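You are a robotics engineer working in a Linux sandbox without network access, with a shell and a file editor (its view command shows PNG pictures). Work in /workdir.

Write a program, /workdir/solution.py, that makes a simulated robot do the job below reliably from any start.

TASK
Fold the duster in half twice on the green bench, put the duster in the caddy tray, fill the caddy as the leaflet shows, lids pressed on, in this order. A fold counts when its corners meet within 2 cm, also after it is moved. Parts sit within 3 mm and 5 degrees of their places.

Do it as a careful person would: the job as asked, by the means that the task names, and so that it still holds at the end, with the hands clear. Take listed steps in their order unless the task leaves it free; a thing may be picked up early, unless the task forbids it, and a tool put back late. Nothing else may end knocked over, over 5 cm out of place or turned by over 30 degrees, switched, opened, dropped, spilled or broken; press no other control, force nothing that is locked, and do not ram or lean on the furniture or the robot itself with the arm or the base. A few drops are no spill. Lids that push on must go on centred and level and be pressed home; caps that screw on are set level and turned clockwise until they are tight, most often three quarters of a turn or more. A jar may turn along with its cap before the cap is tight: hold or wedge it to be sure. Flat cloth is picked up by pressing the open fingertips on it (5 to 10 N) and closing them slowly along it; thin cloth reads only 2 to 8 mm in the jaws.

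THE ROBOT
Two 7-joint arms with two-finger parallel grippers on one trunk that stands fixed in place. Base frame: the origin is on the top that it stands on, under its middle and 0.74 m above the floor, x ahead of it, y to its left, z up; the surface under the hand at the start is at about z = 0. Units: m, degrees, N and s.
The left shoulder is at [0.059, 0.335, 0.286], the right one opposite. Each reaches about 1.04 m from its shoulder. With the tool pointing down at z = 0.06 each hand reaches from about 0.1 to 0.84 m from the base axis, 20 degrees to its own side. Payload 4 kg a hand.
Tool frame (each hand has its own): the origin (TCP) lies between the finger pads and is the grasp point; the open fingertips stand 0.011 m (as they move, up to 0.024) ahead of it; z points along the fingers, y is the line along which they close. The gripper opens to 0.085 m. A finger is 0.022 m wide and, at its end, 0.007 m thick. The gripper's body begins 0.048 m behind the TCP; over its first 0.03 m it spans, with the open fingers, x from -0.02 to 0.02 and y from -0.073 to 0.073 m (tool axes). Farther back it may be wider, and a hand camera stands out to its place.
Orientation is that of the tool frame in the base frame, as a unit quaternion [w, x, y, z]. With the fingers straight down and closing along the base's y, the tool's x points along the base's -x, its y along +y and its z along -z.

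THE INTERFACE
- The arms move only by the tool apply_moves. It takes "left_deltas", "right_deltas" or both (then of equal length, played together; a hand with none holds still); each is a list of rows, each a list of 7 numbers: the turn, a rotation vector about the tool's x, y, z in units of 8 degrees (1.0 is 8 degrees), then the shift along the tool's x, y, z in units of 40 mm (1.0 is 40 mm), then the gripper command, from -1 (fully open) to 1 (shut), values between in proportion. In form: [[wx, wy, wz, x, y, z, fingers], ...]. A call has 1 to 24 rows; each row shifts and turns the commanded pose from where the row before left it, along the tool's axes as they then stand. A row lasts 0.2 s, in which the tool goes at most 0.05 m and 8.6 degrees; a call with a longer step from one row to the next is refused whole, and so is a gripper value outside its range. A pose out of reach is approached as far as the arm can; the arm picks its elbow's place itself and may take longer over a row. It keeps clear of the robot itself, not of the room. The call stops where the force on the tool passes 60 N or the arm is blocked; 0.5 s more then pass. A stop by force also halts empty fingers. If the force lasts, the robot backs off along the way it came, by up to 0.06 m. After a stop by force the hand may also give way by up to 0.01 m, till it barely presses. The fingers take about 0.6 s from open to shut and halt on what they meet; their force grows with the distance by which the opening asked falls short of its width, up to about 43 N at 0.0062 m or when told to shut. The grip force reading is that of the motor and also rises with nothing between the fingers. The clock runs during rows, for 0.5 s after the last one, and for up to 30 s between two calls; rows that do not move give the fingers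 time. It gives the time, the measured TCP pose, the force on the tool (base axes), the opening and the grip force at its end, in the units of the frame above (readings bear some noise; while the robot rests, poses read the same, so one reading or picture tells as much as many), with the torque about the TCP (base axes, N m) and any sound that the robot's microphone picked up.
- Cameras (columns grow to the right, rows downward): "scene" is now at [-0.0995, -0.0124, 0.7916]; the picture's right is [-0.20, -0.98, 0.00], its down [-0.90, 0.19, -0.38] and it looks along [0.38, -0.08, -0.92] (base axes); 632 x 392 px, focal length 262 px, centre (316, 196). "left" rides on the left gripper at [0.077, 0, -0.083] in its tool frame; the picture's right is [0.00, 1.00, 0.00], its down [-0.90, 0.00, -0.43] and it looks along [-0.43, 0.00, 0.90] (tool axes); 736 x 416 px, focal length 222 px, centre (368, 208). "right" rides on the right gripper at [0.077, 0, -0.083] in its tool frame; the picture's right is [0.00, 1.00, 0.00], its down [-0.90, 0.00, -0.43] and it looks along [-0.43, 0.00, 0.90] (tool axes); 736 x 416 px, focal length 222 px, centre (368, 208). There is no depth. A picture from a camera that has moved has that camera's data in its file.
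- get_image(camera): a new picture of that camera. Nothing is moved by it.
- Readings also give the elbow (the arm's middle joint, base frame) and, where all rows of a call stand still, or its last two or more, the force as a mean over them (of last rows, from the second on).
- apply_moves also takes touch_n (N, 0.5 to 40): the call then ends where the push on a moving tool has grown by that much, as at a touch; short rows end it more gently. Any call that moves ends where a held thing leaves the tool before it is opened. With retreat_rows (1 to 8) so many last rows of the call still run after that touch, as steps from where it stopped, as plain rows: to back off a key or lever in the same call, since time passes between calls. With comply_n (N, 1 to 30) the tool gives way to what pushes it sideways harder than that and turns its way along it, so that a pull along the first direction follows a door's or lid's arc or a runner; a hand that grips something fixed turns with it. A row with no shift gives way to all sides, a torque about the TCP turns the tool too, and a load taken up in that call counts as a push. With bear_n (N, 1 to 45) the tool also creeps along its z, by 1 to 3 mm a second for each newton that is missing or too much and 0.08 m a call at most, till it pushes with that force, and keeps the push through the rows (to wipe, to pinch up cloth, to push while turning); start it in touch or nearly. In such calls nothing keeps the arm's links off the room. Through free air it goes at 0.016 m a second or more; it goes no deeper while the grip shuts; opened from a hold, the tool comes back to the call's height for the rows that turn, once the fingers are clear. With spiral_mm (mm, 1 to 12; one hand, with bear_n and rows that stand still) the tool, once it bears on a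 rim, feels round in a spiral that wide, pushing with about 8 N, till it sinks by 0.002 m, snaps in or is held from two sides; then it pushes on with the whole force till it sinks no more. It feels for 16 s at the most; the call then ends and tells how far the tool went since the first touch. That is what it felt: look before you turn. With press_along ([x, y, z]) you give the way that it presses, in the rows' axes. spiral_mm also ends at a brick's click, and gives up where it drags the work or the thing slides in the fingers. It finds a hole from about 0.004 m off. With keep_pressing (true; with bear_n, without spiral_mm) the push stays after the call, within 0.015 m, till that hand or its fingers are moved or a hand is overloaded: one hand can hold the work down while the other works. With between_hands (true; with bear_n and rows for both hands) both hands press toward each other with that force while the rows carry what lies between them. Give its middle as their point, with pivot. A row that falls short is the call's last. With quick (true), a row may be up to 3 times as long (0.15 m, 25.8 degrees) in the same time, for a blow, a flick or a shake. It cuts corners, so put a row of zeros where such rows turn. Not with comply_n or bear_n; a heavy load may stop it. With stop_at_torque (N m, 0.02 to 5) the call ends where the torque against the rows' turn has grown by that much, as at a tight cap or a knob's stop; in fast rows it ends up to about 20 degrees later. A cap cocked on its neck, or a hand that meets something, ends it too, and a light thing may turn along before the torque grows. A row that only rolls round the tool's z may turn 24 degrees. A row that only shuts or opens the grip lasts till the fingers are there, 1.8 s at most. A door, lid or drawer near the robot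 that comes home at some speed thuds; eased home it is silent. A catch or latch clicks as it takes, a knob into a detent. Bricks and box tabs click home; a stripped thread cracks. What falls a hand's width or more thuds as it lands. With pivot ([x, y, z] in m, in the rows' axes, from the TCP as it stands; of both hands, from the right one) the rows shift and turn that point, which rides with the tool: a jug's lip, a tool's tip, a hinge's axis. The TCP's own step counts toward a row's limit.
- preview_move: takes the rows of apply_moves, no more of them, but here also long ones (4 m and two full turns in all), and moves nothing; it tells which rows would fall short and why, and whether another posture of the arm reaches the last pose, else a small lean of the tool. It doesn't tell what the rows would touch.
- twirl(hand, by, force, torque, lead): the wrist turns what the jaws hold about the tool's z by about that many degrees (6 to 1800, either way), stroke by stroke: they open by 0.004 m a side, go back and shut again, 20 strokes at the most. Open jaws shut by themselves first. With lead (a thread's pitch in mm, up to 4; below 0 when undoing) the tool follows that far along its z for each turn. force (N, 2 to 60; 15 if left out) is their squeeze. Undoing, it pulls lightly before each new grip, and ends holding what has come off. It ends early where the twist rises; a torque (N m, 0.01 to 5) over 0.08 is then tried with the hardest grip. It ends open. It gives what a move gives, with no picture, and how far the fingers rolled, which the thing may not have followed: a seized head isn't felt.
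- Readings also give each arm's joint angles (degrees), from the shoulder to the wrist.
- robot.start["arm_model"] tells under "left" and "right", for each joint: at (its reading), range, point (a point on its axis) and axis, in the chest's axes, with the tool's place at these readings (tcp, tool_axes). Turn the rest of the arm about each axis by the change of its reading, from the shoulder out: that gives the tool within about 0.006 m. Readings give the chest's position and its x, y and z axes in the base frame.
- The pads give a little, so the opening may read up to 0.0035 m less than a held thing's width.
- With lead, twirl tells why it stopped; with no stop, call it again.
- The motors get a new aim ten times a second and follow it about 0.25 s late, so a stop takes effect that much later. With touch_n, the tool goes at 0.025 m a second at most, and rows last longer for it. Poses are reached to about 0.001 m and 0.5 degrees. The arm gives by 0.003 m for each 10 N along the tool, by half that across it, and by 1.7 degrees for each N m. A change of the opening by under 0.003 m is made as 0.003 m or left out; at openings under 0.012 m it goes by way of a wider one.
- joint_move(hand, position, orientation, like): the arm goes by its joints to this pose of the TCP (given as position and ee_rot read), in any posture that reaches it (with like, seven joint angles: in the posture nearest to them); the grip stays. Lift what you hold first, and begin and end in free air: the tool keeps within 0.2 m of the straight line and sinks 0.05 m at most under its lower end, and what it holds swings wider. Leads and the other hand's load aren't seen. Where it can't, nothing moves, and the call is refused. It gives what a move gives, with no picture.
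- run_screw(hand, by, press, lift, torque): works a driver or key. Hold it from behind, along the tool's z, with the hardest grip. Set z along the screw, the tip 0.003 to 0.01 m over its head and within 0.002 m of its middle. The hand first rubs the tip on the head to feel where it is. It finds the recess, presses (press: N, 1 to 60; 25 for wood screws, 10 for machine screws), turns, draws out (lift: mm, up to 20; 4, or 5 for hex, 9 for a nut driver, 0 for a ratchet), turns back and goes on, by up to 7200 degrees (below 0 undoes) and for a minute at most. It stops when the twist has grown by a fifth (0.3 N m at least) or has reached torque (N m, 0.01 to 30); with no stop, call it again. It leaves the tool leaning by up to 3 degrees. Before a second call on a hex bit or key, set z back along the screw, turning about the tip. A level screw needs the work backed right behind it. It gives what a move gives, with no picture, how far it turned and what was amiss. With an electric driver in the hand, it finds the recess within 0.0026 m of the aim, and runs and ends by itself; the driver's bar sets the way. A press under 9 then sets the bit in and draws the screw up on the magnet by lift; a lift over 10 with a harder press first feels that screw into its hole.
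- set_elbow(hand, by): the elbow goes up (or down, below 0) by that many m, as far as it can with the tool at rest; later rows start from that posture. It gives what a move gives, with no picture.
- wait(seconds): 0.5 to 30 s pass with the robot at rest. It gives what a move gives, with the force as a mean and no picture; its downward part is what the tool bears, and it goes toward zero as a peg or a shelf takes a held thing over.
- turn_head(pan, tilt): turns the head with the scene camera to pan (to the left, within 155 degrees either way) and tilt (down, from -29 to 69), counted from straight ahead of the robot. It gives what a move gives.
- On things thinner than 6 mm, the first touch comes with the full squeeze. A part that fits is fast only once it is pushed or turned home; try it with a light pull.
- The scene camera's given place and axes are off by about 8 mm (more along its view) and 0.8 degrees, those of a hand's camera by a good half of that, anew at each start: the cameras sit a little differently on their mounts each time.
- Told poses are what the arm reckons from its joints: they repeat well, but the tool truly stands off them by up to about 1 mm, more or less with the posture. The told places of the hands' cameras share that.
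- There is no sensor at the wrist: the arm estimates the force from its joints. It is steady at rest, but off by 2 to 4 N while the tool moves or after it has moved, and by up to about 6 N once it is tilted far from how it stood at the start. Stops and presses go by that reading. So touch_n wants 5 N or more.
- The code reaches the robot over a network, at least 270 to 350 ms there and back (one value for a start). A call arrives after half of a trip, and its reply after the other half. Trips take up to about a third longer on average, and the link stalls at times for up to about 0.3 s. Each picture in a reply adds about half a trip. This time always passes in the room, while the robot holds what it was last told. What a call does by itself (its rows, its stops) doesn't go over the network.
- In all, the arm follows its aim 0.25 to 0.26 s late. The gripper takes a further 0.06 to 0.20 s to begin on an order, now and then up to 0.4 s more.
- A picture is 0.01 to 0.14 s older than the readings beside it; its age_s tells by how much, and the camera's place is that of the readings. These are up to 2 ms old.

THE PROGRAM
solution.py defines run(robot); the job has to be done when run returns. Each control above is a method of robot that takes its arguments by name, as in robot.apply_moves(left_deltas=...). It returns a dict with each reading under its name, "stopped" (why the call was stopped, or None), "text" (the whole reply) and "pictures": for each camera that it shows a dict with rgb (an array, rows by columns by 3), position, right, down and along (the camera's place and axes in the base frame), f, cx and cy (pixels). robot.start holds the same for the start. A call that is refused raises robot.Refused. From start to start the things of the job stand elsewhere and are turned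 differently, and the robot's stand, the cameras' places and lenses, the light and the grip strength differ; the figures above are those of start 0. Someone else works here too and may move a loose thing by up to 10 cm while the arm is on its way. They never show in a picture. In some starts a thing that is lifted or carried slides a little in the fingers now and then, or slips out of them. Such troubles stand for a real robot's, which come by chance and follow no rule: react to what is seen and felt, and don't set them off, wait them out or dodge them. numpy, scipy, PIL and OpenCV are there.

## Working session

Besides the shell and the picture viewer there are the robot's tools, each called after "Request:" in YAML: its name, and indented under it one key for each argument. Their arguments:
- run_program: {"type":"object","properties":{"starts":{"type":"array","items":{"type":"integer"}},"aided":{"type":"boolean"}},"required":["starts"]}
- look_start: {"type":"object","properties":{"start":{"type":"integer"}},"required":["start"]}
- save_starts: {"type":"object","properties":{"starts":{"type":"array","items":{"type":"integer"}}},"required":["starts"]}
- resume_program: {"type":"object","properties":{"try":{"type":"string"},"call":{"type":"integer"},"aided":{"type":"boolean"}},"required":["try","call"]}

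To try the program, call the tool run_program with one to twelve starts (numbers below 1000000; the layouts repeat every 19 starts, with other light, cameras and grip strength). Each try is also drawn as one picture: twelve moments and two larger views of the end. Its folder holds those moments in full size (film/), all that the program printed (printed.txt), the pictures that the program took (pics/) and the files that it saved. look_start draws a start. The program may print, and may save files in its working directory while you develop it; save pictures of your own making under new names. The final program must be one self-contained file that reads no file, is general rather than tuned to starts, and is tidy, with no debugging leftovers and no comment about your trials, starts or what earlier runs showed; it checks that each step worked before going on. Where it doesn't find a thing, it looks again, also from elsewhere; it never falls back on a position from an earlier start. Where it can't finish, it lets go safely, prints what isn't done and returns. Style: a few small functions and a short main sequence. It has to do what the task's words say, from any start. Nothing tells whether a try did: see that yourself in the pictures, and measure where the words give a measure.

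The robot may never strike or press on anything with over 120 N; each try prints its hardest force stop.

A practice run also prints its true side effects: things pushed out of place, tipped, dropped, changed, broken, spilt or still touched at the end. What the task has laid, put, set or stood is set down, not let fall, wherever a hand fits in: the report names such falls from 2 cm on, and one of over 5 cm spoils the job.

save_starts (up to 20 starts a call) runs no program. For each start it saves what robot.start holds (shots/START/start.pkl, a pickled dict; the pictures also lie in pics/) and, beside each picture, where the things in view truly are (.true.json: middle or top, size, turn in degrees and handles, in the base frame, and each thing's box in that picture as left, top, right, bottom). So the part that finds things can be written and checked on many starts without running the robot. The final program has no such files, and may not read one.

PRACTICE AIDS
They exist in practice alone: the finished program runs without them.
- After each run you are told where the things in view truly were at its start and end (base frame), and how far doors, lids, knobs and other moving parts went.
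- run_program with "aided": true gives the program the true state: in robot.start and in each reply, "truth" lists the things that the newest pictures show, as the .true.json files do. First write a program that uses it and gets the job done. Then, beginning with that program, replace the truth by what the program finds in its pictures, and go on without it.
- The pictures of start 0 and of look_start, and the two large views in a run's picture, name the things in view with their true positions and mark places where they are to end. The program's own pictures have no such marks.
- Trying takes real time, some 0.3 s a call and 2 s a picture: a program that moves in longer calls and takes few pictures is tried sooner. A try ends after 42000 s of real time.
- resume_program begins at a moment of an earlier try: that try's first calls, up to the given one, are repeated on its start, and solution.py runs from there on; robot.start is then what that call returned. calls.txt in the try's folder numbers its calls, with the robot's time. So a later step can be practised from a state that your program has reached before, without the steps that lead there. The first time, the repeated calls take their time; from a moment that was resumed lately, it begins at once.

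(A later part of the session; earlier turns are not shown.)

```bash
cd /workdir; cat > /tmp/t2.py <<'E'
import sys,time; sys.path.insert(0,'/workdir/dev')
from rec import *
ns=load_src(); globals().update({k:v for k,v in ns.items() if k[:2]!='__'})
inv=np.linalg.inv
for s in (0,8,13):
    r=Rec(ns,f'runs/013_start{s}')
    for i,x in enumerate(r.shots):
        if x['cam']=='right':
            p=r.pic(i); M=inv(r.rig.tool('right'))@p.camera; print(s,(M[:3,3]*1000).round(1),Rotation.from_matrix(M[:3,:3]).as_euler('zyx',degrees=True).round(2),x['meta']['age_s'],p.focal)
E
python3 /tmp/t2.py
```

```text
0 [ 77.6   1.1 -83.3] [ 9.004e+01 -2.563e+01 -1.000e-02] 0.03 221.8
0 [ 76.8   1.  -83.6] [ 9.006e+01 -2.550e+01  1.000e-02] 0.034 221.8
0 [ 77.4   0.8 -83.4] [ 89.9  -25.54  -0.15] 0.037 221.8
0 [ 77.2  -0.5 -82.8] [ 9.012e+01 -2.549e+01 -1.000e-02] 0.04 221.8
0 [ 76.1  -1.5 -83.8] [ 89.82 -25.46  -0.11] 0.02 221.8
0 [ 78.1  -0.6 -83.3] [ 9.006e+01 -2.549e+01  3.000e-02] 0.045 221.8
8 [ 75.1   0.1 -84.8] [ 89.93 -25.72   0.15] 0.099 221.8
8 [ 75.1   0.1 -82.4] [ 9.002e+01 -2.552e+01  7.000e-02] 0.126 221.8
8 [ 75.2   0.2 -84.1] [ 8.996e+01 -2.540e+01  2.000e-02] 0.126 221.8
8 [ 77.    1.6 -83.9] [ 9.00e+01 -2.54e+01  1.00e-02] 0.126 221.8
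8 [ 78.5  -0.4 -83.9] [ 8.994e+01 -2.542e+01 -8.000e-02] 0.128 221.8
8 [ 77.3   2.3 -83.4] [ 9.007e+01 -2.547e+01 -1.000e-02] 0.103 221.8
13 [ 75.5  -1.5 -84.3] [ 9.001e+01 -2.544e+01 -2.000e-02] 0.021 221.8
13 [ 75.6  -1.4 -82.5] [ 89.87 -25.39  -0.09] 0.049 221.8
13 [ 76.   -1.1 -84.3] [ 9.002e+01 -2.546e+01  9.000e-02] 0.028 221.8
13 [ 75.7   1.1 -83.9] [ 90.03 -25.55   0.12] 0.035 221.8
13 [ 78.2   1.1 -83.7] [ 89.91 -25.54  -0.22] 0.047 221.8
13 [ 75.8   1.2 -84. ] [ 90.   -25.55   0.13] 0.036 221.8
```

```bash
cd /workdir; python3 - <<'E'
s=open('/tmp/t.py').read()
s=s.replace("    c=np.array(r.true","""    off=[apply(t,(.077,0,-.083))-p.camera[:3,3] for t,p in zip(T,P)]; print('off',(np.mean(off,0)*1000).round(1),(np.std(off,0)*1000).round(2))
    C0=[p.camera for p in P]
    c=np.array(r.true""")
s=s.replace("(('none',1e-9,1),('joint',.003,1),('joint truecaddy',.003,.02)):","(('each',1e-9,1),('mean',1e-9,1),('each joint',.0015,1),('mean joint',.0015,1)):\n        for p,c0,o in zip(P,C0,off): p.camera=shifted(c0,o if 'each' in name else np.mean(off,0))")
s=s.replace("np.degrees(v[9:]).round(2),","")
open('/tmp/t.py','w').write(s)
E
python3 /tmp/t.py
```

```text
off [ 0.6 -0.9 -0.4] [0.17 0.42 0.31]
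0 each             [-0.2  1.6] 0.24 0.77 finger [-0.3  0.2 -3.6] [49 78]
0 mean             [-0.5  1.9] 0.28 0.792 finger [-0.   0.1 -3.5] [49 78]
0 each joint       [-0.7  2.1] 0.26 0.793 finger [-0.3  0.1 -3.1] [49 78]
0 mean joint       [-0.1  1.1] 0.14 0.824 finger [-0.1 -0.2 -3.3] [50 78]
off [ 1.2 -0.7 -0.5] [0.16 0.19 0.16]
3 each             [0.2 0.9] 0.1 0.773 finger [-0.1 -0.3 -3.4] [46 78]
3 mean             [0.2 0.9] 0.14 0.757 finger [-0.1 -0.1 -3.2] [47 78]
3 each joint       [0.4 1. ] 0.1 0.775 finger [-0.1 -0.3 -3.3] [47 78]
3 mean joint       [0.5 0.8] 0.09 0.771 finger [-0.  -0.2 -3.1] [47 78]
off [ 0.6  1.4 -0.5] [0.32 0.42 0.12]
5 each             [-0.2  0.8] 0.09 0.701 finger [-0.1  0.2 -1.6] [45 78]
5 mean             [0.1 0.5] -0.01 0.711 finger [ 0.1  0.1 -1.4] [44 78]
5 each joint       [-0.   0.5] 0.13 0.705 finger [-0.3  0.4 -2.6] [43 78]
5 mean joint       [0.8 0.2] -0.05 0.731 finger [-0.1 -0.1 -1.8] [43 78]
off [-0.1 -1.  -0.5] [0.25 0.23 0.15]
6 each             [-0.7  0.5] -0.06 0.699 finger [ 0.1  0.2 -3.9] [47 78]
6 mean             [-0.6  0.4] -0.06 0.683 finger [ 0.3  0.  -3.6] [48 78]
6 each joint       [-0.1  0.8] 0.07 0.779 finger [-0.1  0.1 -3.3] [47 78]
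6 mean joint       [0.3 0.8] 0.19 0.777 finger [ 0. -0. -3.] [47 78]
off [-1.9 -0.1 -0.9] [0.3  0.19 0.32]
8 each             [0.8 0. ] -0.09 0.769 finger [-0.1 -0.3 -3.6] [48 78]
8 mean             [0.6 0.1] -0.01 0.799 finger [-0.1  0.1 -3.1] [48 78]
8 each joint       [0.5 0.5] -0.02 0.794 finger [-0.3 -0.3 -3.3] [48 78]
8 mean joint       [0.6 0.5] 0.01 0.803 finger [-0.1  0.1 -2.9] [48 78]
off [ 1.6 -0.3 -0.7] [0.46 0.24 0.22]
10 each             [0.8 0.1] -0.06 0.694 finger [ 0.  -0.1 -3.6] [46 78]
10 mean             [0.6 0.4] -0.0 0.753 finger [ 0.2 -0.  -3.5] [46 78]
10 each joint       [ 0.6 -0.5] -0.15 0.727 finger [-0.1 -0.3 -3.7] [46 78]
10 mean joint       [ 0.6 -0. ] -0.06 0.767 finger [ 0.1 -0.3 -3.2] [46 78]
off [-1.3  1.3 -0.8] [0.23 0.18 0.19]
13 each             [ 0.4 -0.6] -0.05 0.676 finger [-0.2 -0.8 -3.2] [42 78]
13 mean             [ 0.5 -0.5] -0.05 0.701 finger [-0.2 -0.5 -3. ] [41 78]
13 each joint       [-0.6  0.5] 0.1 0.733 finger [-0.3 -0.5 -2.8] [41 78]
13 mean joint       [-0.3  0.6] 0.1 0.741 finger [-0.2 -0.2 -2.7] [41 78]
off [ 1.5  0.1 -0.7] [0.3  0.2  0.19]
15 each             [0.4 0.3] -0.01 0.714 finger [-0.3  0.3 -3.4] [43 78]
15 mean             [0.4 0.2] -0.02 0.76 finger [-0.8  0.4 -3.1] [44 78]
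15 each joint       [1.2 0.6] -0.06 0.757 finger [-0.3  0.1 -3.1] [44 78]
15 mean joint       [1.  0.2] -0.02 0.779 finger [-0.7  0.3 -3. ] [44 78]
off [ 0.9  0.5 -0.6] [0.18 0.26 0.27]
16 each             [-0.3  0. ] 0.02 0.714 finger [-0.3 -0.2 -3.7] [46 78]
16 mean             [-0.4 -0.1] 0.01 0.755 finger [-0.  -0.4 -3.8] [44 78]
16 each joint       [-0.2  1.5] 0.22 0.764 finger [-0.1 -0.  -3.2] [47 78]
16 mean joint       [0.1 0.4] 0.06 0.798 finger [ 0.1 -0.4 -3.3] [46 78]
```

```bash
cd /workdir; python3 - <<'E'
s=open('src/40_see.py').read()
s=s.replace('''    free: np.ndarray    # pixels that the robot's own hand does not cover
''','''    free: np.ndarray    # pixels that the robot's own hands do not cover
''')
s=s.replace('''    def moved(self, correction):
        """The same picture with the camera's place corrected."""
        twin = copy.copy(self)
        twin.camera, twin.chances = self.camera @ correction, self.chances
        return twin

''','')
s=s.replace('''    picture = Picture(rgb / rig.white[camera], pose(shot["position"], axes) @ rig.mount.get(camera, np.eye(4)), shot["f"],
                      np.array([shot["cx"], shot["cy"]]) - 0.5, np.pad(np.ones(np.subtract(rgb.shape[:2], 4), np.uint8), 2))
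''','''    before, after = rig.mount.get(camera, (np.eye(4), np.eye(4)))
    picture = Picture(rgb / rig.white[camera], before @ pose(shot["position"], axes) @ after, shot["f"],
                      np.array([shot["cx"], shot["cy"]]) - 0.5, np.pad(np.ones(np.subtract(rgb.shape[:2], 4), np.uint8), 2))
''')
open('src/40_see.py','w').write(s)
s=open('src/30_rig.py').read()
s=s.replace("self.mount = dict.fromkeys(HANDS, np.eye(4))        # correction of each hand camera's told place","self.mount = {}                                     # corrections before and after a camera's told place")
open('src/30_rig.py','w').write(s)
s=open('src/10_geom.py').read()
s=s.replace("import copy\n","").replace("from scipy import ndimage","from numpy.linalg import inv\nfrom scipy import ndimage")
open('src/10_geom.py','w').write(s)
E
sed -i 's/np\.linalg\.inv(/inv(/g' src/*.py
cat > src/50_caddy.py <<'E'
# ---------------------------------------------------------------- the caddy, and the cameras' true places

def block(xs, ys, zs, colour):
    profile = [(0, zs[0], colour), (0.01, zs[0], colour), (0.01, zs[1], colour), (0, zs[1])]
    return Solid(profile, (np.ptp(xs) / 2, np.ptp(ys) / 2), (np.mean(xs), np.mean(ys), 0))


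CADDY = Shape(block((-98, 98), (-22, 180), (12, 40), "wood"), block((-98, 98), (-180, -22), (12, 28), "wood"))
BOARD = Shape(block((-210, 110), (-283, 187), (0, 12), "grey"))
STATION = Shape(*CADDY.solids, *BOARD.solids, block((-270, 125), (-350, 250), (-1, 0), "green"), count=500)
CAMERA = (0.077, 0, -0.083)


def slide(values):
    return nudge(np.r_[values[:2], 0, 0, 0, values[2]])


def find_station(pictures):
    """Rough place of the caddy on its board."""
    frames = np.array([pose((x, y, 0)) for x in np.arange(0.25, 0.6, 0.012) for y in np.arange(-0.4, 0.15, 0.012)])
    scores = likeness(STATION, frames, pictures)
    return frames[scores.argmax()] if scores.max() > 0.15 else None


def calibrate(rig, hand, pictures, tools):
    """Find how a hand's camera truly sits, from views of the caddy taken with the hand turned different ways."""
    drift = pose(np.mean([apply(tool, CAMERA) - p.camera[:3, 3] for p, tool in zip(pictures, tools)], axis=0))
    shape = Shape(*CADDY.solids, *BOARD.solids)
    values, borne = fit_edges(
        [(shape, p) for p in pictures],
        lambda v: [p.camera @ inv(drift @ p.camera @ nudge(v[3:])) @ rig.caddy @ slide(v) for p in pictures],
        [0.02, 0.02, 0.03, 0.005, 0.005, 0.01, 0.008, 0.008, 0.008], (24, 16, 16, 12, 9, 9, 6, 6, 4, 4, 3, 2, 2, 2))
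    if borne[:, 0].sum() < 0.45 * borne[:, 1].sum():
        raise Trouble(f"the caddy is not clearly seen by the {hand} hand")
    rig.mount[hand], rig.caddy = (drift, nudge(values[3:])), rig.caddy @ slide(values)
    for picture in pictures:
        picture.camera = drift @ picture.camera @ nudge(values[3:])


E
cat >> dev/rec.py <<'E'
def calibrated(ns,s,run=None,hands=('right',)):
    r=Rec(ns,run or f'runs/013_start{s}'); rig=r.rig; rig.caddy=ns['find_station']([r.pic(0)]); r.rough=rig.caddy; out={}
    for h in hands:
        I=[i for i,x in enumerate(r.shots) if x['cam']==h]
        if not run: I=I[:1]+I[2:] if h=='right' else I[1:4]
        P=[];T=[]
        for i in I: P.append(r.pic(i)); T.append(rig.tool(h))
        ns['calibrate'](rig,h,P,T); out[h]=P
    return r,out
E
cat > /tmp/t.py <<'E'
import sys,time; sys.path.insert(0,'/workdir/dev')
from rec import *
ns=load_src(); globals().update({k:v for k,v in ns.items() if k[:2]!='__'})
for s in (3,5,6,8,10,13,15,16,0):
    t=time.time(); r,P=calibrated(ns,s,hands=('left',)); L=r.rig.caddy;  r,P=calibrated(ns,s); c=np.array(r.true('care caddy')[0]['centre'])*[1,1,0]
    print(s,*[((F[:3,3]-c)*1000).round(1)[:2] for F in (r.rough,L,r.rig.caddy)],round(bearing(L[:3,0]),2),round(bearing(r.rig.caddy[:3,0]),2),round(time.time()-t,1))
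def old(f):
    m=json.load(open(f[:-4]+'.json')); return picture_of(r.rig,'right',dict(m,rgb=cv2.imread(f)[:,:,::-1]))
def side(p,c,axis,k=.0002,L=.05,W=.03):
    n=unit(np.cross(axis,p.camera[:3,3]-c)); u,v=np.meshgrid(np.arange(-W,W,k),np.arange(L,-L,-k))
    im=(sample(p.rgb,p.project(c+u[...,None]*n+v[...,None]*axis))[:,:,::-1]*260).clip(0,255).astype(np.uint8)
    for i in range(0,im.shape[0],25):
        for j in range(0,im.shape[1],25): cv2.circle(im,(j,i),1+(i%50==0 and j%50==0),(255,0,255),-1)
    return im
ims=[]; p=old('runs/002_start0/pics/026_right.png')
ims.append(side(p,np.array([.269,-.431,.015]),-Y)); ims.append(side(p,np.array([.357,-.447,.014]),unit([0,-1,-.12])))
p=P['right'][-1]; ims.append(side(p,np.array([.357,-.447,.014]),unit([0,-1,-.12])))
r,P=calibrated(ns,6); p=P['right'][-1]; ims.append(side(p,np.array([.443,-.52,.014]),heading(6)))
r,P=calibrated(ns,8); p=P['right'][1]; ims.append(side(p,np.array([.165,-.433,.014]),heading(77)))
mont(ims,'v/a.png',5)
E
python3 /tmp/t.py
```

```text
3 [5. 9.] [-1.  -0.2] [0.2 0.9] -0.4 0.14 1.5
5 [15. -1.] [ 0.5 -0. ] [0.1 0.5] -0.07 -0.01 1.5
6 [ 3. -1.] [-0.   0.3] [-0.6  0.4] -0.05 -0.07 1.4
8 [-9. 11.] [-2.8 -0.5] [0.6 0.1] -0.69 -0.01 1.4
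10 [3. 7.] [-2.3 -0.5] [0.6 0.4] -0.65 -0.0 1.3
13 [-9. -5.] [-1.1  0.5] [ 0.5 -0.5] -0.21 -0.05 1.3Traceback (most recent call last):
  File "/tmp/t.py", line 5, in <module>
    t=time.time(); r,P=calibrated(ns,s,hands=('left',)); L=r.rig.caddy;  r,P=calibrated(ns,s); c=np.array(r.true('care caddy')[0]['centre'])*[1,1,0]
                       ~~~~~~~~~~^^^^^^^^^^^^^^^^^^^^^^
  File "/workdir/dev/rec.py", line 43, in calibrated
    ns['calibrate'](rig,h,P,T); out[h]=P
    ~~~~~~~~~~~~~~~^^^^^^^^^^^
  File "/tmp/all.py", line 723, in calibrate
    raise Trouble(f"the caddy is not clearly seen by the {hand} hand")
Trouble: the caddy is not clearly seen by the left hand
```

View /workdir/v/a.png

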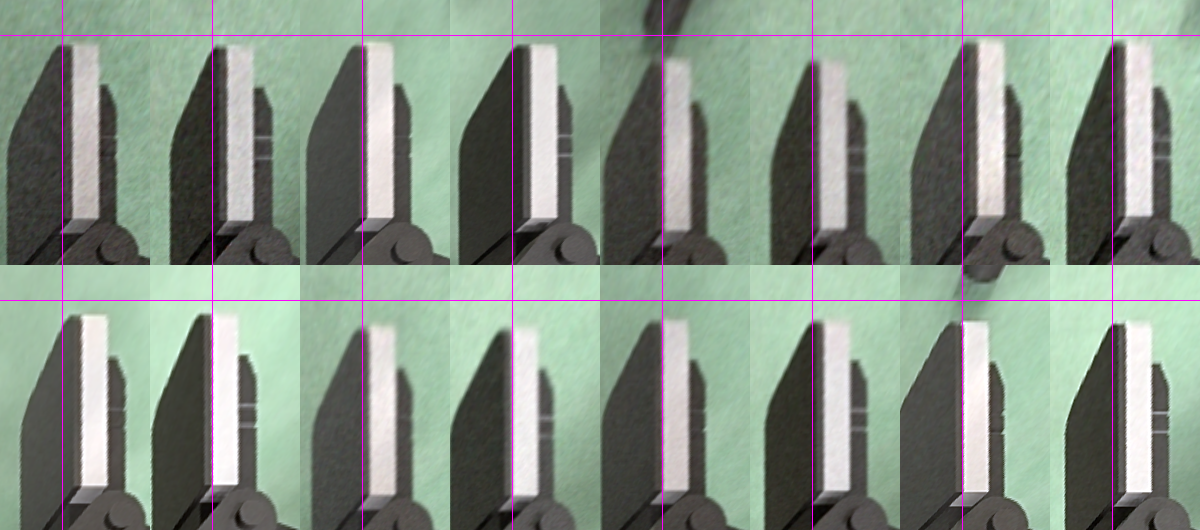

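```bash
cd /workdir; cat > /tmp/t3.py <<'E'
import sys,time; sys.path.insert(0,'/workdir/dev')
from rec import *
ns=load_src(); globals().update({k:v for k,v in ns.items() if k[:2]!='__'})
shape = Shape(*CADDY.solids, *BOARD.solids); ims=[]
for s in (3,5,6,8,10,13,15,16,0):
    r,P=calibrated(ns,s); rig=r.rig; I=[i for i,x in enumerate(r.shots) if x['cam']=='left'][1:4]; P=[];T=[]
    for i in I: P.append(r.pic(i)); T.append(rig.tool('left'))
    drift = pose(np.mean([apply(tool, CAMERA) - p.camera[:3, 3] for p, tool in zip(P,T)], axis=0))
    arr=lambda v: [p.camera @ inv(drift @ p.camera @ nudge(v[3:])) @ rig.caddy @ slide(v) for p in P]
    for sp in (.02,.002):
        v,b=fit_edges([(shape, p) for p in P],arr,[sp,sp,sp*1.5, 0.005, 0.005, 0.01, 0.008, 0.008, 0.008], (24, 16, 16, 12, 9, 9, 6, 6, 4, 4, 3, 2, 2, 2))
        print(s,sp,(v[:2]*1000).round(1),np.degrees(v[2]).round(2),(v[3:6]*1000).round(1),np.degrees(v[6:]).round(2),(b[:,0]/b[:,1]).round(2))
    if s in(15,):
        for p,F in zip(P,arr(v)): im=bgr(p); draw(ns,im,p,shape,F); ims.append(im)
mont(ims,'v/a.png',2)
E
python3 /tmp/t3.py
```

```text
3 0.02 [-1.2 -1.1] -0.54 [-2.1  1.4 -3. ] [-0.08  0.34  0.25] [0.73 0.66 0.76]
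3 0.002 [-0.1 -0.9] -0.12 [-2.2  1.4 -2.9] [-0.08  0.43 -0.14] [0.72 0.66 0.76]
5 0.02 [ 0.3 -0.5] -0.07 [ 2.1 -1.4 -4.5] [-0.01 -0.11  0.15] [0.71 0.61 0.66]
5 0.002 [ 0.4 -0.5] -0.02 [ 2.  -1.4 -4.4] [-0.01 -0.1   0.11] [0.71 0.61 0.66]
6 0.02 [ 0.6 -0.1] 0.01 [ 1.9 -2.  -5.1] [-0.35 -0.03  0.03] [0.68 0.65 0.65]
6 0.002 [ 0.6 -0.1] -0.0 [ 1.9 -2.  -5.1] [-0.35 -0.03  0.05] [0.68 0.65 0.65]
8 0.02 [-3.5 -0.7] -0.67 [-2.4  3.2  2.8] [0.35 0.19 0.71] [0.59 0.65 0.69]
8 0.002 [-2.  -0.4] -0.11 [-2.5  3.4  2.9] [0.38 0.31 0.18] [0.58 0.62 0.68]
10 0.02 [-2.9 -0.9] -0.65 [ 1.3  4.2 -2.8] [ 0.03 -0.12  0.42] [0.7  0.69 0.73]
10 0.002 [-1.6 -0.6] -0.12 [ 1.2  4.3 -2.6] [ 0.04 -0.01 -0.08] [0.69 0.67 0.72]
13 0.02 [-1.6  1.1] -0.15 [-0.1  5.6 -1.5] [ 0.11 -0.08  0.22] [0.73 0.79 0.74]
13 0.002 [-1.3  1.1] -0.02 [-0.1  5.6 -1.5] [ 0.12 -0.05  0.09] [0.73 0.79 0.74]
15 0.02 [-0.6 -0.5] -0.24 [ 1.  -4.8 -7.3] [ 0.03 -0.3   0.3 ] [0.73 0.71 0.75]
15 0.002 [-0.1 -0.4] -0.06 [ 0.9 -4.8 -7.3] [ 0.04 -0.27  0.13] [0.73 0.7  0.75]
16 0.02 [-1.4 -0.3] -0.35 [ 0.3 -0.3  0.4] [-0.4  -0.34  0.42] [0.69 0.67 0.72]
16 0.002 [-0.6 -0.2] -0.06 [ 0.2 -0.2  0.5] [-0.39 -0.27  0.15] [0.69 0.64 0.72]
0 0.02 [ 0.9 -1.4] -0.45 [ 2.   2.2 -2.8] [-0.31  0.13  0.17] [0.79 0.73 0.79]
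0 0.002 [ 1.7 -1.2] -0.13 [ 1.9  2.2 -2.8] [-0.3   0.2  -0.12] [0.79 0.72 0.78]
```

```bash
cd /workdir; python3 - <<'E'
s=open('/tmp/t.py').read()
a=s.index("for s in (3,5"); b=s.index("def old")
open('/tmp/t.py','w').write(s[:a]+"r,P=calibrated(ns,0)\n"+s[b:])
E
python3 /tmp/t.py
```

```text
(no output)
```

View /workdir/v/a.png

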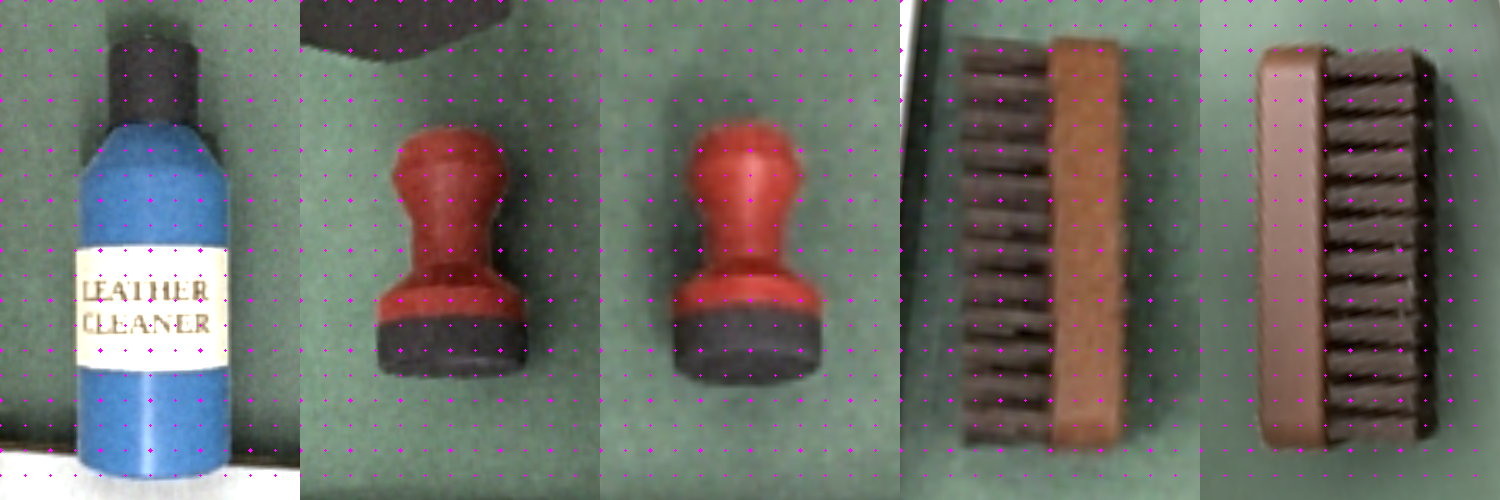

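```bash
cd /workdir; python3 - <<'E'
s=open('src/40_see.py').read()
a=s.index('SHADES = ['); b=s.index('@dataclass')
s=s[:a]+'''SHADES = [("green", (-0.65, -0.16, 0.14), (0.35, 0.05, 0.05)),
          ("grey metal", (-0.10, 0.00, 0.00), (0.30, 0.02, 0.025)),
          ("wood", (-0.20, 0.22, 0.42), (0.30, 0.05, 0.10)),
          ("amber", (-0.30, 0.30, 1.00), (0.30, 0.07, 0.25)),
          ("yellow", (0.05, 0.20, 1.00), (0.30, 0.05, 0.25)),
          ("blue", (-0.50, -0.55, -0.30), (0.35, 0.20, 0.12)),
          ("cream metal", (0.00, 0.03, 0.10), (0.30, 0.025, 0.04)),
          ("red", (-0.70, 0.85, 0.10), (0.30, 0.22, 0.12)),
          ("brown", (-0.80, 0.32, 0.18), (0.35, 0.12, 0.10)),
          ("black", (-1.20, 0.00, 0.00), (0.40, 0.05, 0.05))]
COLOURS = list(dict.fromkeys(name for names, _, _ in SHADES for name in names.split()))


'''+s[b:]
s=s.replace('''        likely = np.zeros((len(COLOURS), *self.free.shape), np.float32)
        for name, mean, spread in SHADES:
            off = np.square((self.tones - np.float32(mean)) / np.float32(spread)) @ np.ones(3, np.float32)
            likely[COLOURS.index(name)] += (1 + off / 8) ** -6
        return likely / (likely.sum(axis=0) + 1e-4)
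''','''        likely = np.array([(1 + np.square(self.tones - np.float32(mean)) @ np.float32(spread) ** -2 / 8) ** -6
                           for _, mean, spread in SHADES])
        belongs = np.float32([[colour in names.split() for names, _, _ in SHADES] for colour in COLOURS])
        return np.tensordot(belongs, likely / (likely.sum(axis=0) + 1e-4), 1)
''')
open('src/40_see.py','w').write(s)
s=open('src/50_caddy.py').read()
s=s.replace("def calibrate(rig, hand, pictures, tools):","def calibrate(rig, hand, pictures, tools, doubt):").replace("[0.02, 0.02, 0.03, 0.005","[doubt, doubt, doubt, 0.005")
open('src/50_caddy.py','w').write(s)
s=open('dev/rec.py').read()
s=s.replace("ns['calibrate'](rig,h,P,T)","ns['calibrate'](rig,h,P,T,.02 if h=='right' else .002)")
open('dev/rec.py','w').write(s)
E
cat > src/55_parts.py <<'E'
# ---------------------------------------------------------------- the parts, and finding them

@dataclass(eq=False)
class Part:
    """A part with its frame in the middle of its foot, z up when it stands as in the leaflet."""
    name: str
    shape: Shape
    colour: str     # the colour that gives it away
    home: np.ndarray    # its place on the caddy
    frame: np.ndarray = None    # where it was last seen

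    @property
    def height(self):
        return self.shape.solids[0].heights[-1]

    @property
    def round(self):
        return not self.shape.solids[0].core.any()

    def middle(self, frame):
        return apply(frame, Z * self.height / 2)


def tin(colour, y):
    profile = [(0, 0, "metal"), (25, 0, "metal"), (25, 27, "metal"), (23.8, 27, colour), (0, 27)]
    return Part(colour + " tin", Shape(Solid(profile)), colour, pose((0.003, y, 0.018)))


def lid(colour, y):
    profile = [(0, 0, "metal"), (27.5, 0, colour), (27.5, 8, colour), (20.5, 10, "wood"), (18.7, 10, colour), (0, 10)]
    return Part(colour + " lid", Shape(Solid(profile)), colour, pose((0.003, y, 0.037)))


def bottle(name, colour, y):
    profile = [(0, 0, colour), (15, 0, colour), (15, 56, colour), (8.5, 65, "black"), (9, 65.5, "black"), (9, 82, "black"), (0, 82)]
    return Part(name + " bottle", Shape(Solid(profile)), colour, pose((0.070, y, 0.018)))


def leaflet_parts():
    """The parts in the order of the leaflet's steps, with the places that it shows."""
    knob = [(0, 0, "black"), (15, 0, "black"), (15, 9.5, "red"), (15, 14, "red"), (8, 19, "red"), (8, 27, "red"),
            (11.4, 37, "red"), (10.5, 42, "red"), (7, 46, "red"), (0, 46)]
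    brush = [(0, 0, "black"), (2.5, 0, "black"), (2.5, 17, "brown"), (4.5, 17.1, "brown"), (4.5, 30, "brown"),
             (3.5, 31, "brown"), (0, 31)]
    return [tin("brown", -0.064), tin("black", -0.142), lid("brown", -0.064), lid("black", -0.142),
            bottle("oil", "amber", -0.055), bottle("cleaner", "blue", -0.103), bottle("cream", "cream", -0.151),
            Part("brush", Shape(Solid(brush, core=(35.5, 9.5))), "brown", pose((-0.066, -0.078, 0.018), turn(Z, 90))),
            Part("knob", Shape(Solid(knob)), "red", pose((-0.066, -0.152, 0.018)))]


def ground(rig, points):
    """Height of what a loose thing would rest on below these points."""
    heights = np.zeros(points.shape[:-1])
    for shape, frame in ((BOARD, rig.board), (CADDY, rig.caddy)):
        local = apply(inv(frame), points)
        for solid in shape.solids:
            over = (np.abs(local[..., :2] - solid.at[:2]) < solid.core).all(axis=-1)
            heights[over] = min(solid.heights[-1], 0.028)
    return heights


def rested(rig, part, middles, turns):
    """Poses with these turns that touch the ground below these middles."""
    frames = np.tile(np.eye(4), (len(middles), 1, 1))
    frames[:, :3, :3] = turns.as_matrix()
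    frames[:, :3, 3] = middles - frames[:, :3, 2] * part.height / 2
    points = apply(frames, part.shape.hull[::3])
    frames[:, 2, 3] += (ground(rig, points) - points[..., 2]).max(axis=1)
    return frames


def guesses(rig, part, pictures, spot):
    """The two ways to rest near a spot that suit the pictures' colours best."""
    rng, count, best = np.random.default_rng(0), 400, []
    for tilts in ((0, 0, 20), (90, 90, 90, 75, 105, 180)):
        angles = np.c_[rng.uniform(0, 360, count), rng.choice(tilts, count), rng.choice([0, 180] if tilts[0] else range(0, 360, 30), count)]
        frames = rested(rig, part, spot + rng.normal(0, 0.011, (count, 3)), Rotation.from_euler("ZXZ", angles, degrees=True))
        for shift, twist in ((0.005, 0.2), (0.003, 0.13), (0.002, 0.08), (0.001, 0.04), (0, 0)):
            top = frames[np.argsort(-likeness(part.shape, frames, pictures))[:10 if shift > 0.002 else 3]]
            frames = top.repeat(90 // len(top), axis=0)
            frames = np.r_[top, rested(rig, part, frames[:, :3, 3] + frames[:, :3, 2] * part.height / 2 + rng.normal(0, shift, (90, 3)),
                                       Rotation.from_rotvec(rng.normal(0, twist, (90, 3))) * Rotation.from_matrix(frames[:, :3, :3]))]
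        best.append(top[0])
    return best


def refine(part, frame, pictures, spreads=(0.005,) * 3 + (0.2,) * 3, reaches=(5, 4, 3, 3, 2, 2)):
    """Fit a pose to the edges in the pictures. Also gives how well edges and colours then agree, 1 at best."""
    def moved(values):
        return pose(part.middle(frame)) @ nudge(values) @ shifted(frame, -part.middle(frame))

    values, borne = fit_edges([(part.shape, p) for p in pictures], lambda v: [moved(v)] * len(pictures), spreads, reaches)
    colours = (likeness(part.shape, moved(values)[None], pictures)[0] + 1) / 2
    return moved(values), colours * borne[:, 0].sum() / (borne[:, 1].sum() + 10)


def spots_of(rig, colour, pictures):
    """Places over the bench that look this colour from all sides."""
    grid = np.stack(np.meshgrid(np.arange(0.06, 0.76, 0.007), np.arange(-0.57, 0.62, 0.007) + rig.board[1, 3], (0.015, 0.025, 0.04)), -1)
    grid = grid.reshape(-1, 3)
    grid = grid[room_distance(grid, rig.board[:3, 3]) > 0.002]
    cells = [p.cells(p.project(grid)) for p in pictures]
    seen = np.array([p.free[c] for p, c in zip(pictures, cells)])
    votes = (seen * [cv2.blur(p.chance(colour), (5, 5))[c] for p, c in zip(pictures, cells)]).sum(axis=0) / (seen.sum(axis=0) + 0.7)
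    spots = []
    while len(spots) < 9 and votes.max() > 0.22:
        near = (norm((grid - grid[votes.argmax()])[:, :2]) < 0.025) & (votes > 0.7 * votes.max())
        spots.append(grid[near].mean(axis=0))
        votes[norm((grid - spots[-1])[:, :2]) < 0.035] = 0
    return spots


def find_parts(rig, parts, pictures, others=()):
    """Set the frames of the parts that the pictures show, and forget those of the rest."""
    spots, found = {colour: spots_of(rig, colour, pictures) for colour in {part.colour for part in parts}}, []
    for part in parts:
        part.frame = None
        frames = np.array([frame for spot in spots[part.colour] for frame in guesses(rig, part, pictures, spot)]).reshape(-1, 4, 4)
        found += [(part, *refine(part, frame, pictures)) for frame in frames[np.argsort(-likeness(part.shape, frames, pictures))[:5]]]
    for part, frame, quality in sorted(found, key=lambda f: -f[2]):
        taken = [other.middle(other.frame) for other in (*parts, *others) if other.frame is not None]
        if part.frame is None and quality > 0.25 and all(norm(part.middle(frame) - middle) > 0.027 for middle in taken):
            part.frame = frame
    return found


E
sed -i 's/        self.caddy = np.eye(4)/        self.board, self.caddy = np.eye(4), np.eye(4)/; s/room_distance(centres, self.caddy/room_distance(centres, self.board/; s/room_distance(centres\[0\], self.caddy/room_distance(centres[0], self.board/' src/30_rig.py
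sed -i 's/    rig.mount\[hand\], rig.caddy = (drift, nudge(values\[3:\])), rig.caddy @ slide(values)/    rig.mount[hand] = drift, nudge(values[3:])\n    rig.board = rig.caddy = rig.caddy @ slide(values)/' src/50_caddy.py
sed -i "s/rig.caddy=pose(c)/rig.board=rig.caddy=pose(level(c))/" dev/exp_base.py
cat > dev/t_parts.py <<'E'
import sys,time; sys.path.insert(0,'/workdir/dev')
from rec import *
ns=load_src(); globals().update({k:v for k,v in ns.items() if k[:2]!='__'})
def truth_of(r,part,m):
    T=[t for t in r.truth.values() if t['name'].split()[-1]==part.name.split()[-1] and t['name'].split()[0] in('small','polish','shine') and ('bottle' not in part.name or part.name in t['name'])]
    return min(T,key=lambda t:norm(m-t['centre']))
keep={}
for s in map(int,sys.argv[1:]):
    r,P=calibrated(ns,s); P=P['right']; parts=leaflet_parts(); t=time.time(); found=find_parts(r.rig,parts,P); o=[]
    for part in parts:
        if part.frame is None: o.append(f'{part.name} MISSING {max([q for p,f,q in found if p is part]+[0]):.2f}'); continue
        m=part.middle(part.frame); T=truth_of(r,part,m); q=[q for p,f,q in found if f is part.frame][0]
        riv=max([q2 for p,f,q2 in found if (p is part and (norm(p.middle(f)-m)>.01 or angle_between(f[:3,2],part.frame[:3,2])>15)) or (p is not part and norm(p.middle(f)-m)<.027)]+[0])
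        o.append(f"{part.name.replace(' bottle','')} {norm(m-T['centre'])*1000:.1f}/{angle_between(part.frame[:3,2],Z)-T['tilt']:.0f}° q{q*100:.0f}|{riv*100:.0f}")
    print(s,round(time.time()-t),'s;','; '.join(o)); keep[s]=[p.frame for p in parts]
pickle.dump(keep,open('/tmp/frames.pkl','wb'))
E
python3 dev/t_parts.py 0 3 5 6 8 10 13 15 16
```

```text
0 6 s; brown tin MISSING 0.14; black tin MISSING 0.14; brown lid MISSING 0.21; black lid MISSING 0.11; oil 2.8/4° q50|20; cleaner 1.1/2° q54|22; cream 0.8/0° q44|17; brush 1.0/2° q45|34; knob 1.2/-2° q65|11
3 7 s; brown tin MISSING 0.12; black tin 761.7/88° q28|25; brown lid MISSING 0.22; black lid MISSING 0.25; oil 1.4/2° q61|27; cleaner 0.5/1° q58|27; cream 1.2/0° q54|21; brush 1.0/3° q41|22; knob 1.9/0° q57|11
5 6 s; brown tin MISSING 0.14; black tin 0.8/3° q38|13; brown lid MISSING 0.19; black lid MISSING 0.12; oil 0.7/0° q27|6; cleaner 0.7/2° q55|30; cream 0.6/2° q64|33; brush 2.1/1° q48|24; knob 0.8/-3° q60|10
6 6 s; brown tin MISSING 0.13; black tin MISSING 0.12; brown lid 268.1/48° q34|32; black lid MISSING 0.10; oil 1.1/2° q44|30; cleaner 2.3/1° q52|22; cream 1.5/0° q54|25; brush MISSING 0.32; knob 2.8/0° q49|20
8 6 s; brown tin MISSING 0.15; black tin MISSING 0.10; brown lid 136.3/50° q43|38; black lid MISSING 0.13; oil 0.9/1° q38|8; cleaner 12.1/18° q35|34; cream 0.4/1° q63|29; brush MISSING 0.38; knob 1.9/0° q56|18
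10 6 s; brown tin MISSING 0.10; black tin MISSING 0.12; brown lid MISSING 0.15; black lid MISSING 0.13; oil 1.5/1° q67|30; cleaner 1.0/1° q56|20; cream 0.7/0° q57|22; brush 1.7/2° q47|28; knob 1.4/1° q55|17
13 5 s; brown tin MISSING 0.17; black tin MISSING 0.30; brown lid MISSING 0.11; black lid MISSING 0.12; oil 1.4/1° q44|13; cleaner 1.3/1° q54|11; cream 1.3/3° q54|30; brush 1.6/2° q47|31; knob 1.5/-3° q59|13
15 6 s; brown tin MISSING 0.12; black tin MISSING 0.12; brown lid MISSING 0.32; black lid MISSING 0.14; oil 0.8/2° q54|11; cleaner 0.4/1° q57|11; cream 0.3/0° q52|9; brush 1.3/-80° q37|32; knob 0.6/-4° q49|11
16 6 s; brown tin MISSING 0.15; black tin 459.4/89° q25|18; brown lid MISSING 0.15; black lid MISSING 0.16; oil 0.7/0° q36|7; cleaner 0.6/2° q70|34; cream 0.6/0° q59|15; brush 0.8/0° q45|23; knob 1.3/-2° q63|16
```

```bash
cd /workdir; cat > /tmp/t3.py <<'E'
import sys,time; sys.path.insert(0,'/workdir/dev')
from rec import *
ns=load_src(); globals().update({k:v for k,v in ns.items() if k[:2]!='__'})
def crop(p,part,F,S=4,R=36,cls=False):
    u,v=p.project(part.middle(F)); 
    if not(10<u<726 and 10<v<330): return None
    q=replace(p,centre=p.centre-[int(u)-R,int(v)-R]); im=classes(ns,p) if cls else bgr(p); im=cv2.copyMakeBorder(im,R,R,R,R,0)[int(v):int(v)+2*R,int(u):int(u)+2*R]
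    im=cv2.resize(im,None,fx=S,fy=S,interpolation=cv2.INTER_CUBIC); draw(ns,im,q,part.shape,F,scale=S); return im
if __name__=='__main__':
  r,P=calibrated(ns,8); P=P['right']; parts=leaflet_parts(); ims=[]
  for t in r.true('polish tin')+r.true('polish lid'):
    best=[]
    for part in parts[:2] if 'tin' in t['name'] else parts[2:4]:
        F0=pose(np.array(t['centre'])-Z*part.height/2); F,q=refine(part,F0,P); best.append((likeness(part.shape,F[None],P)[0],part,F)); print(part.name,t['centre'],part.middle(F).round(4),round(q,2),best[-1][0].round(2),[round(norm(s-t['centre'])*1000) for s in spots_of(r.rig,part.colour,P)])
    _,part,F=max(best,key=lambda b:b[0]); row=[crop(p,part,F,3,40) for p in P]; row=[x for x in row if x is not None][:3]+[crop(P[1],part,F,3,40,True)]; ims+=row+[row[0]*0]*(4-len(row))
  mont(ims,'v/a.png',4)
E
python3 /tmp/t3.py
```

```text
brown tin [0.256, -0.041, 0.026] [ 0.2561 -0.0406  0.0251] 0.47 0.41 [279, 393, 432, 10, 41, 370, 74, 193, 171]
black tin [0.256, -0.041, 0.026] [ 0.2561 -0.0405  0.0251] 0.27 -0.16 [529, 206, 352, 111, 479, 192, 403, 474, 193]
brown tin [0.25, -0.145, 0.026] [ 0.2502 -0.1453  0.0252] 0.18 -0.34 [175, 291, 329, 108, 140, 267, 123, 92, 93]
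black tin [0.25, -0.145, 0.026] [ 0.2502 -0.1453  0.0252] 0.3 0.12 [426, 102, 259, 18, 405, 212, 320, 389, 234]
brown lid [0.221, -0.317, 0.017] [ 0.2216 -0.3169  0.0173] 0.53 0.4 [8, 121, 157, 283, 311, 94, 287, 90, 161]
black lid [0.221, -0.317, 0.017] [ 0.2216 -0.3169  0.0173] 0.06 -0.83 [267, 73, 126, 170, 339, 316, 241, 295, 353]
brown lid [0.214, -0.237, 0.017] [ 0.2144 -0.2368  0.0168] 0.2 -0.49 [83, 192, 231, 206, 232, 170, 219, 12, 121]
black lid [0.214, -0.237, 0.017] [ 0.2144 -0.2368  0.0169] 0.34 -0.14 [345, 19, 165, 94, 378, 246, 283, 346, 279]
```

View /workdir/v/a.png

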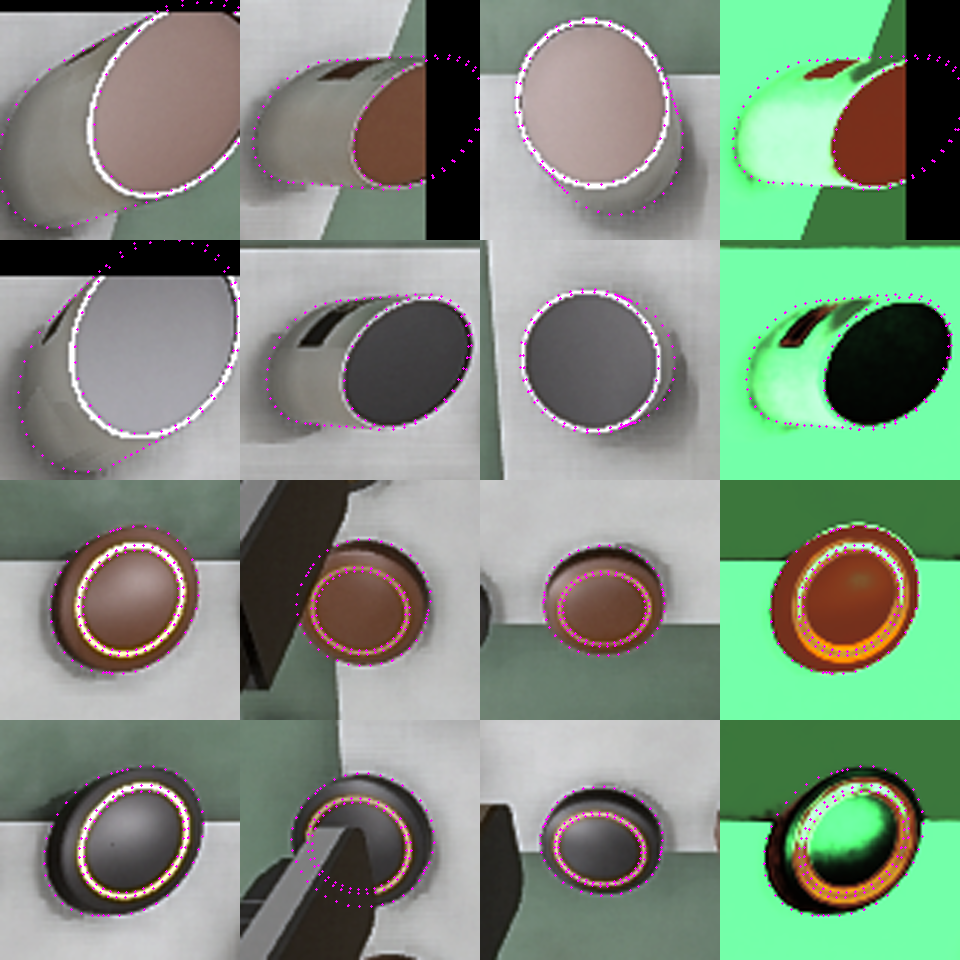

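```bash
cd /workdir; cat > /tmp/t4.py <<'E'
import sys,time; sys.path.insert(0,'/workdir/dev')
from rec import *
from scipy.cluster.vq import kmeans2
ns=load_src(); globals().update({k:v for k,v in ns.items() if k[:2]!='__'})
old=pickle.load(open('/tmp/frames.pkl','rb')); D={}; rng=np.random.default_rng(0); keep={}
def add(k,p,pts):
    c=p.cells(p.project(pts)); ok=grown(p.free,-4)[c]; D.setdefault(k,[]).append(p.tones[c][ok])
for s in old:
    r,P=calibrated(ns,s); P=P['right']; parts=leaflet_parts()
    for part,F in zip(parts,old[s]):
        if 'tin' in part.name or 'lid' in part.name:
            c=[]
            for t in r.true('polish '+part.name[-3:]):
                F,q=refine(part,pose(np.array(t['centre'])-Z*part.height/2,turn(Y,-t['tilt'])),P); c.append((likeness(part.shape,F[None],P)[0],F))
            F=max(c,key=lambda c:c[0])[1]
        elif F is None or (s,part.name) in((15,'brush'),(8,'cleaner bottle')): continue
        part.frame=F; pts,nrm,col=part.shape.solids[0].skin(1500,rng)
        for p in P:
            eye=apply(inv(F),p.camera[:3,3]); E=p.project(apply(F,part.shape.edges(eye)[0])); W=apply(F,pts); px=p.project(W)
            ok=((unit(eye-pts)*nrm).sum(1)>.3)&(norm(px[:,None]-E).min(1)>(1.5 if 'lid' in part.name else 2.5))&~part.shape.holds(pts+np.geomspace(.002,.06,10)[:,None,None]*unit(eye-pts)).any(0)
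            if 'bottle' in part.name: ok&=(pts[:,2]<.017)|(pts[:,2]>.045)
            for c in set(col[ok]): add((COLOURS[c],part.name.split()[-1]),p,W[ok&(col==c)])
    keep[s]=[p.frame for p in parts]
    for p in P:
        def box(x,y,z): return apply(r.rig.caddy,np.c_[rng.uniform(*x,300),rng.uniform(*y,300),np.full(300,z)])
        add(('wood',''),p,box((-.09,.09),(-.17,.17),.028)); add(('grey',''),p,box((-.19,-.11),(-.27,.17),.012)); add(('green',''),p,box((-.25,.1),(-.55,-.29),0))
pickle.dump(D,open('/tmp/D.pkl','wb')); pickle.dump(keep,open('/tmp/true_frames.pkl','wb'))
for k in sorted(D):
    x=np.concatenate(D[k]).astype(float)
    if len(x)<200: continue
    n=3 if k[0] in('black','brown') else 2
    _,lab=kmeans2(x*[1,3,3],n,seed=1,minit='++')
    print(k,len(x),*[f"{(lab==i).mean():.2f} {np.median(x[lab==i],0).round(2)}±{(1.48*np.median(abs(x[lab==i]-np.median(x[lab==i],0)),0)).round(2)}" for i in np.argsort([x[lab==i,0].mean() for i in range(n)])],sep=' | ')
E
python3 /tmp/t4.py
```

```text
('amber', 'bottle') | 4692 | 0.22 [-0.74  0.26  0.54]±[0.23 0.03 0.17] | 0.78 [-0.63  0.31  0.93]±[0.19 0.02 0.11]
('black', 'bottle') | 3625 | 0.35 [-1.42  0.06  0.07]±[0.11 0.04 0.04] | 0.53 [-1.2   0.02  0.01]±[0.12 0.02 0.02] | 0.12 [-0.72  0.01 -0.02]±[0.19 0.01 0.01]
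('black', 'brush') | 671 | 0.36 [-2.22  0.17  0.17]±[0.21 0.05 0.06] | 0.39 [-1.81  0.13  0.12]±[0.17 0.04 0.05] | 0.25 [-1.25  0.12  0.08]±[0.13 0.04 0.03]
('black', 'knob') | 3348 | 0.15 [-2.03  0.05  0.13]±[0.11 0.03 0.04] | 0.41 [-1.3   0.04  0.02]±[0.07 0.02 0.02] | 0.44 [-1.12  0.03 -0.  ]±[0.09 0.02 0.01]
('black', 'lid') | 10327 | 0.40 [-1.16  0.03  0.04]±[0.21 0.03 0.05] | 0.08 [-0.99  0.12  0.29]±[0.21 0.05 0.11] | 0.51 [-0.65  0.02 -0.01]±[0.26 0.01 0.02]
('black', 'tin') | 6930 | 0.43 [-0.97  0.02 -0.02]±[0.13 0.01 0.02] | 0.37 [-0.43  0.01 -0.03]±[0.11 0.01 0.01] | 0.20 [ 0.02  0.01 -0.03]±[0.09 0.01 0.01]
('blue', 'bottle') | 3921 | 0.18 [-0.84 -0.23 -0.2 ]±[0.2  0.07 0.04] | 0.82 [-0.66 -0.42 -0.32]±[0.21 0.05 0.02]
('brown', 'brush') | 5295 | 0.13 [-1.3   0.28  0.22]±[0.18 0.07 0.07] | 0.55 [-0.8   0.33  0.24]±[0.1  0.02 0.04] | 0.32 [-0.51  0.23  0.11]±[0.1  0.03 0.03]
('brown', 'lid') | 13173 | 0.16 [-1.23  0.28  0.19]±[0.23 0.07 0.05] | 0.50 [-0.83  0.38  0.29]±[0.13 0.04 0.07] | 0.34 [-0.51  0.24  0.11]±[0.19 0.07 0.06]
('brown', 'tin') | 5268 | 0.18 [-0.67  0.39  0.26]±[0.09 0.02 0.03] | 0.36 [-0.33  0.24  0.09]±[0.12 0.04 0.03] | 0.46 [-0.01  0.11  0.02]±[0.14 0.02 0.02]
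('cream', 'bottle') | 4700 | 0.43 [-0.28  0.04  0.09]±[0.16 0.01 0.02] | 0.57 [0.12 0.03 0.06]±[0.15 0.01 0.01]
('green', '') | 8021 | 0.03 [-0.82  0.31  0.3 ]±[0.33 0.08 0.27] | 0.97 [-0.58 -0.16  0.14]±[0.09 0.02 0.01]
('grey', '') | 10595 | 0.10 [-0.77  0.22  0.17]±[0.33 0.16 0.14] | 0.90 [ 0.12 -0.    0.  ]±[0.11 0.01 0.01]
('metal', 'tin') | 10172 | 0.12 [-1.11  0.12  0.2 ]±[0.29 0.11 0.09] | 0.88 [-0.3   0.02  0.06]±[0.16 0.02 0.02]
('red', 'knob') | 4923 | 0.72 [-0.9   0.87  0.14]±[0.22 0.06 0.04] | 0.28 [-0.57  0.71  0.07]±[0.15 0.09 0.04]
('wood', '') | 8758 | 0.16 [-0.83  0.26  0.45]±[0.25 0.04 0.09] | 0.84 [-0.17  0.21  0.39]±[0.14 0.02 0.04]
```

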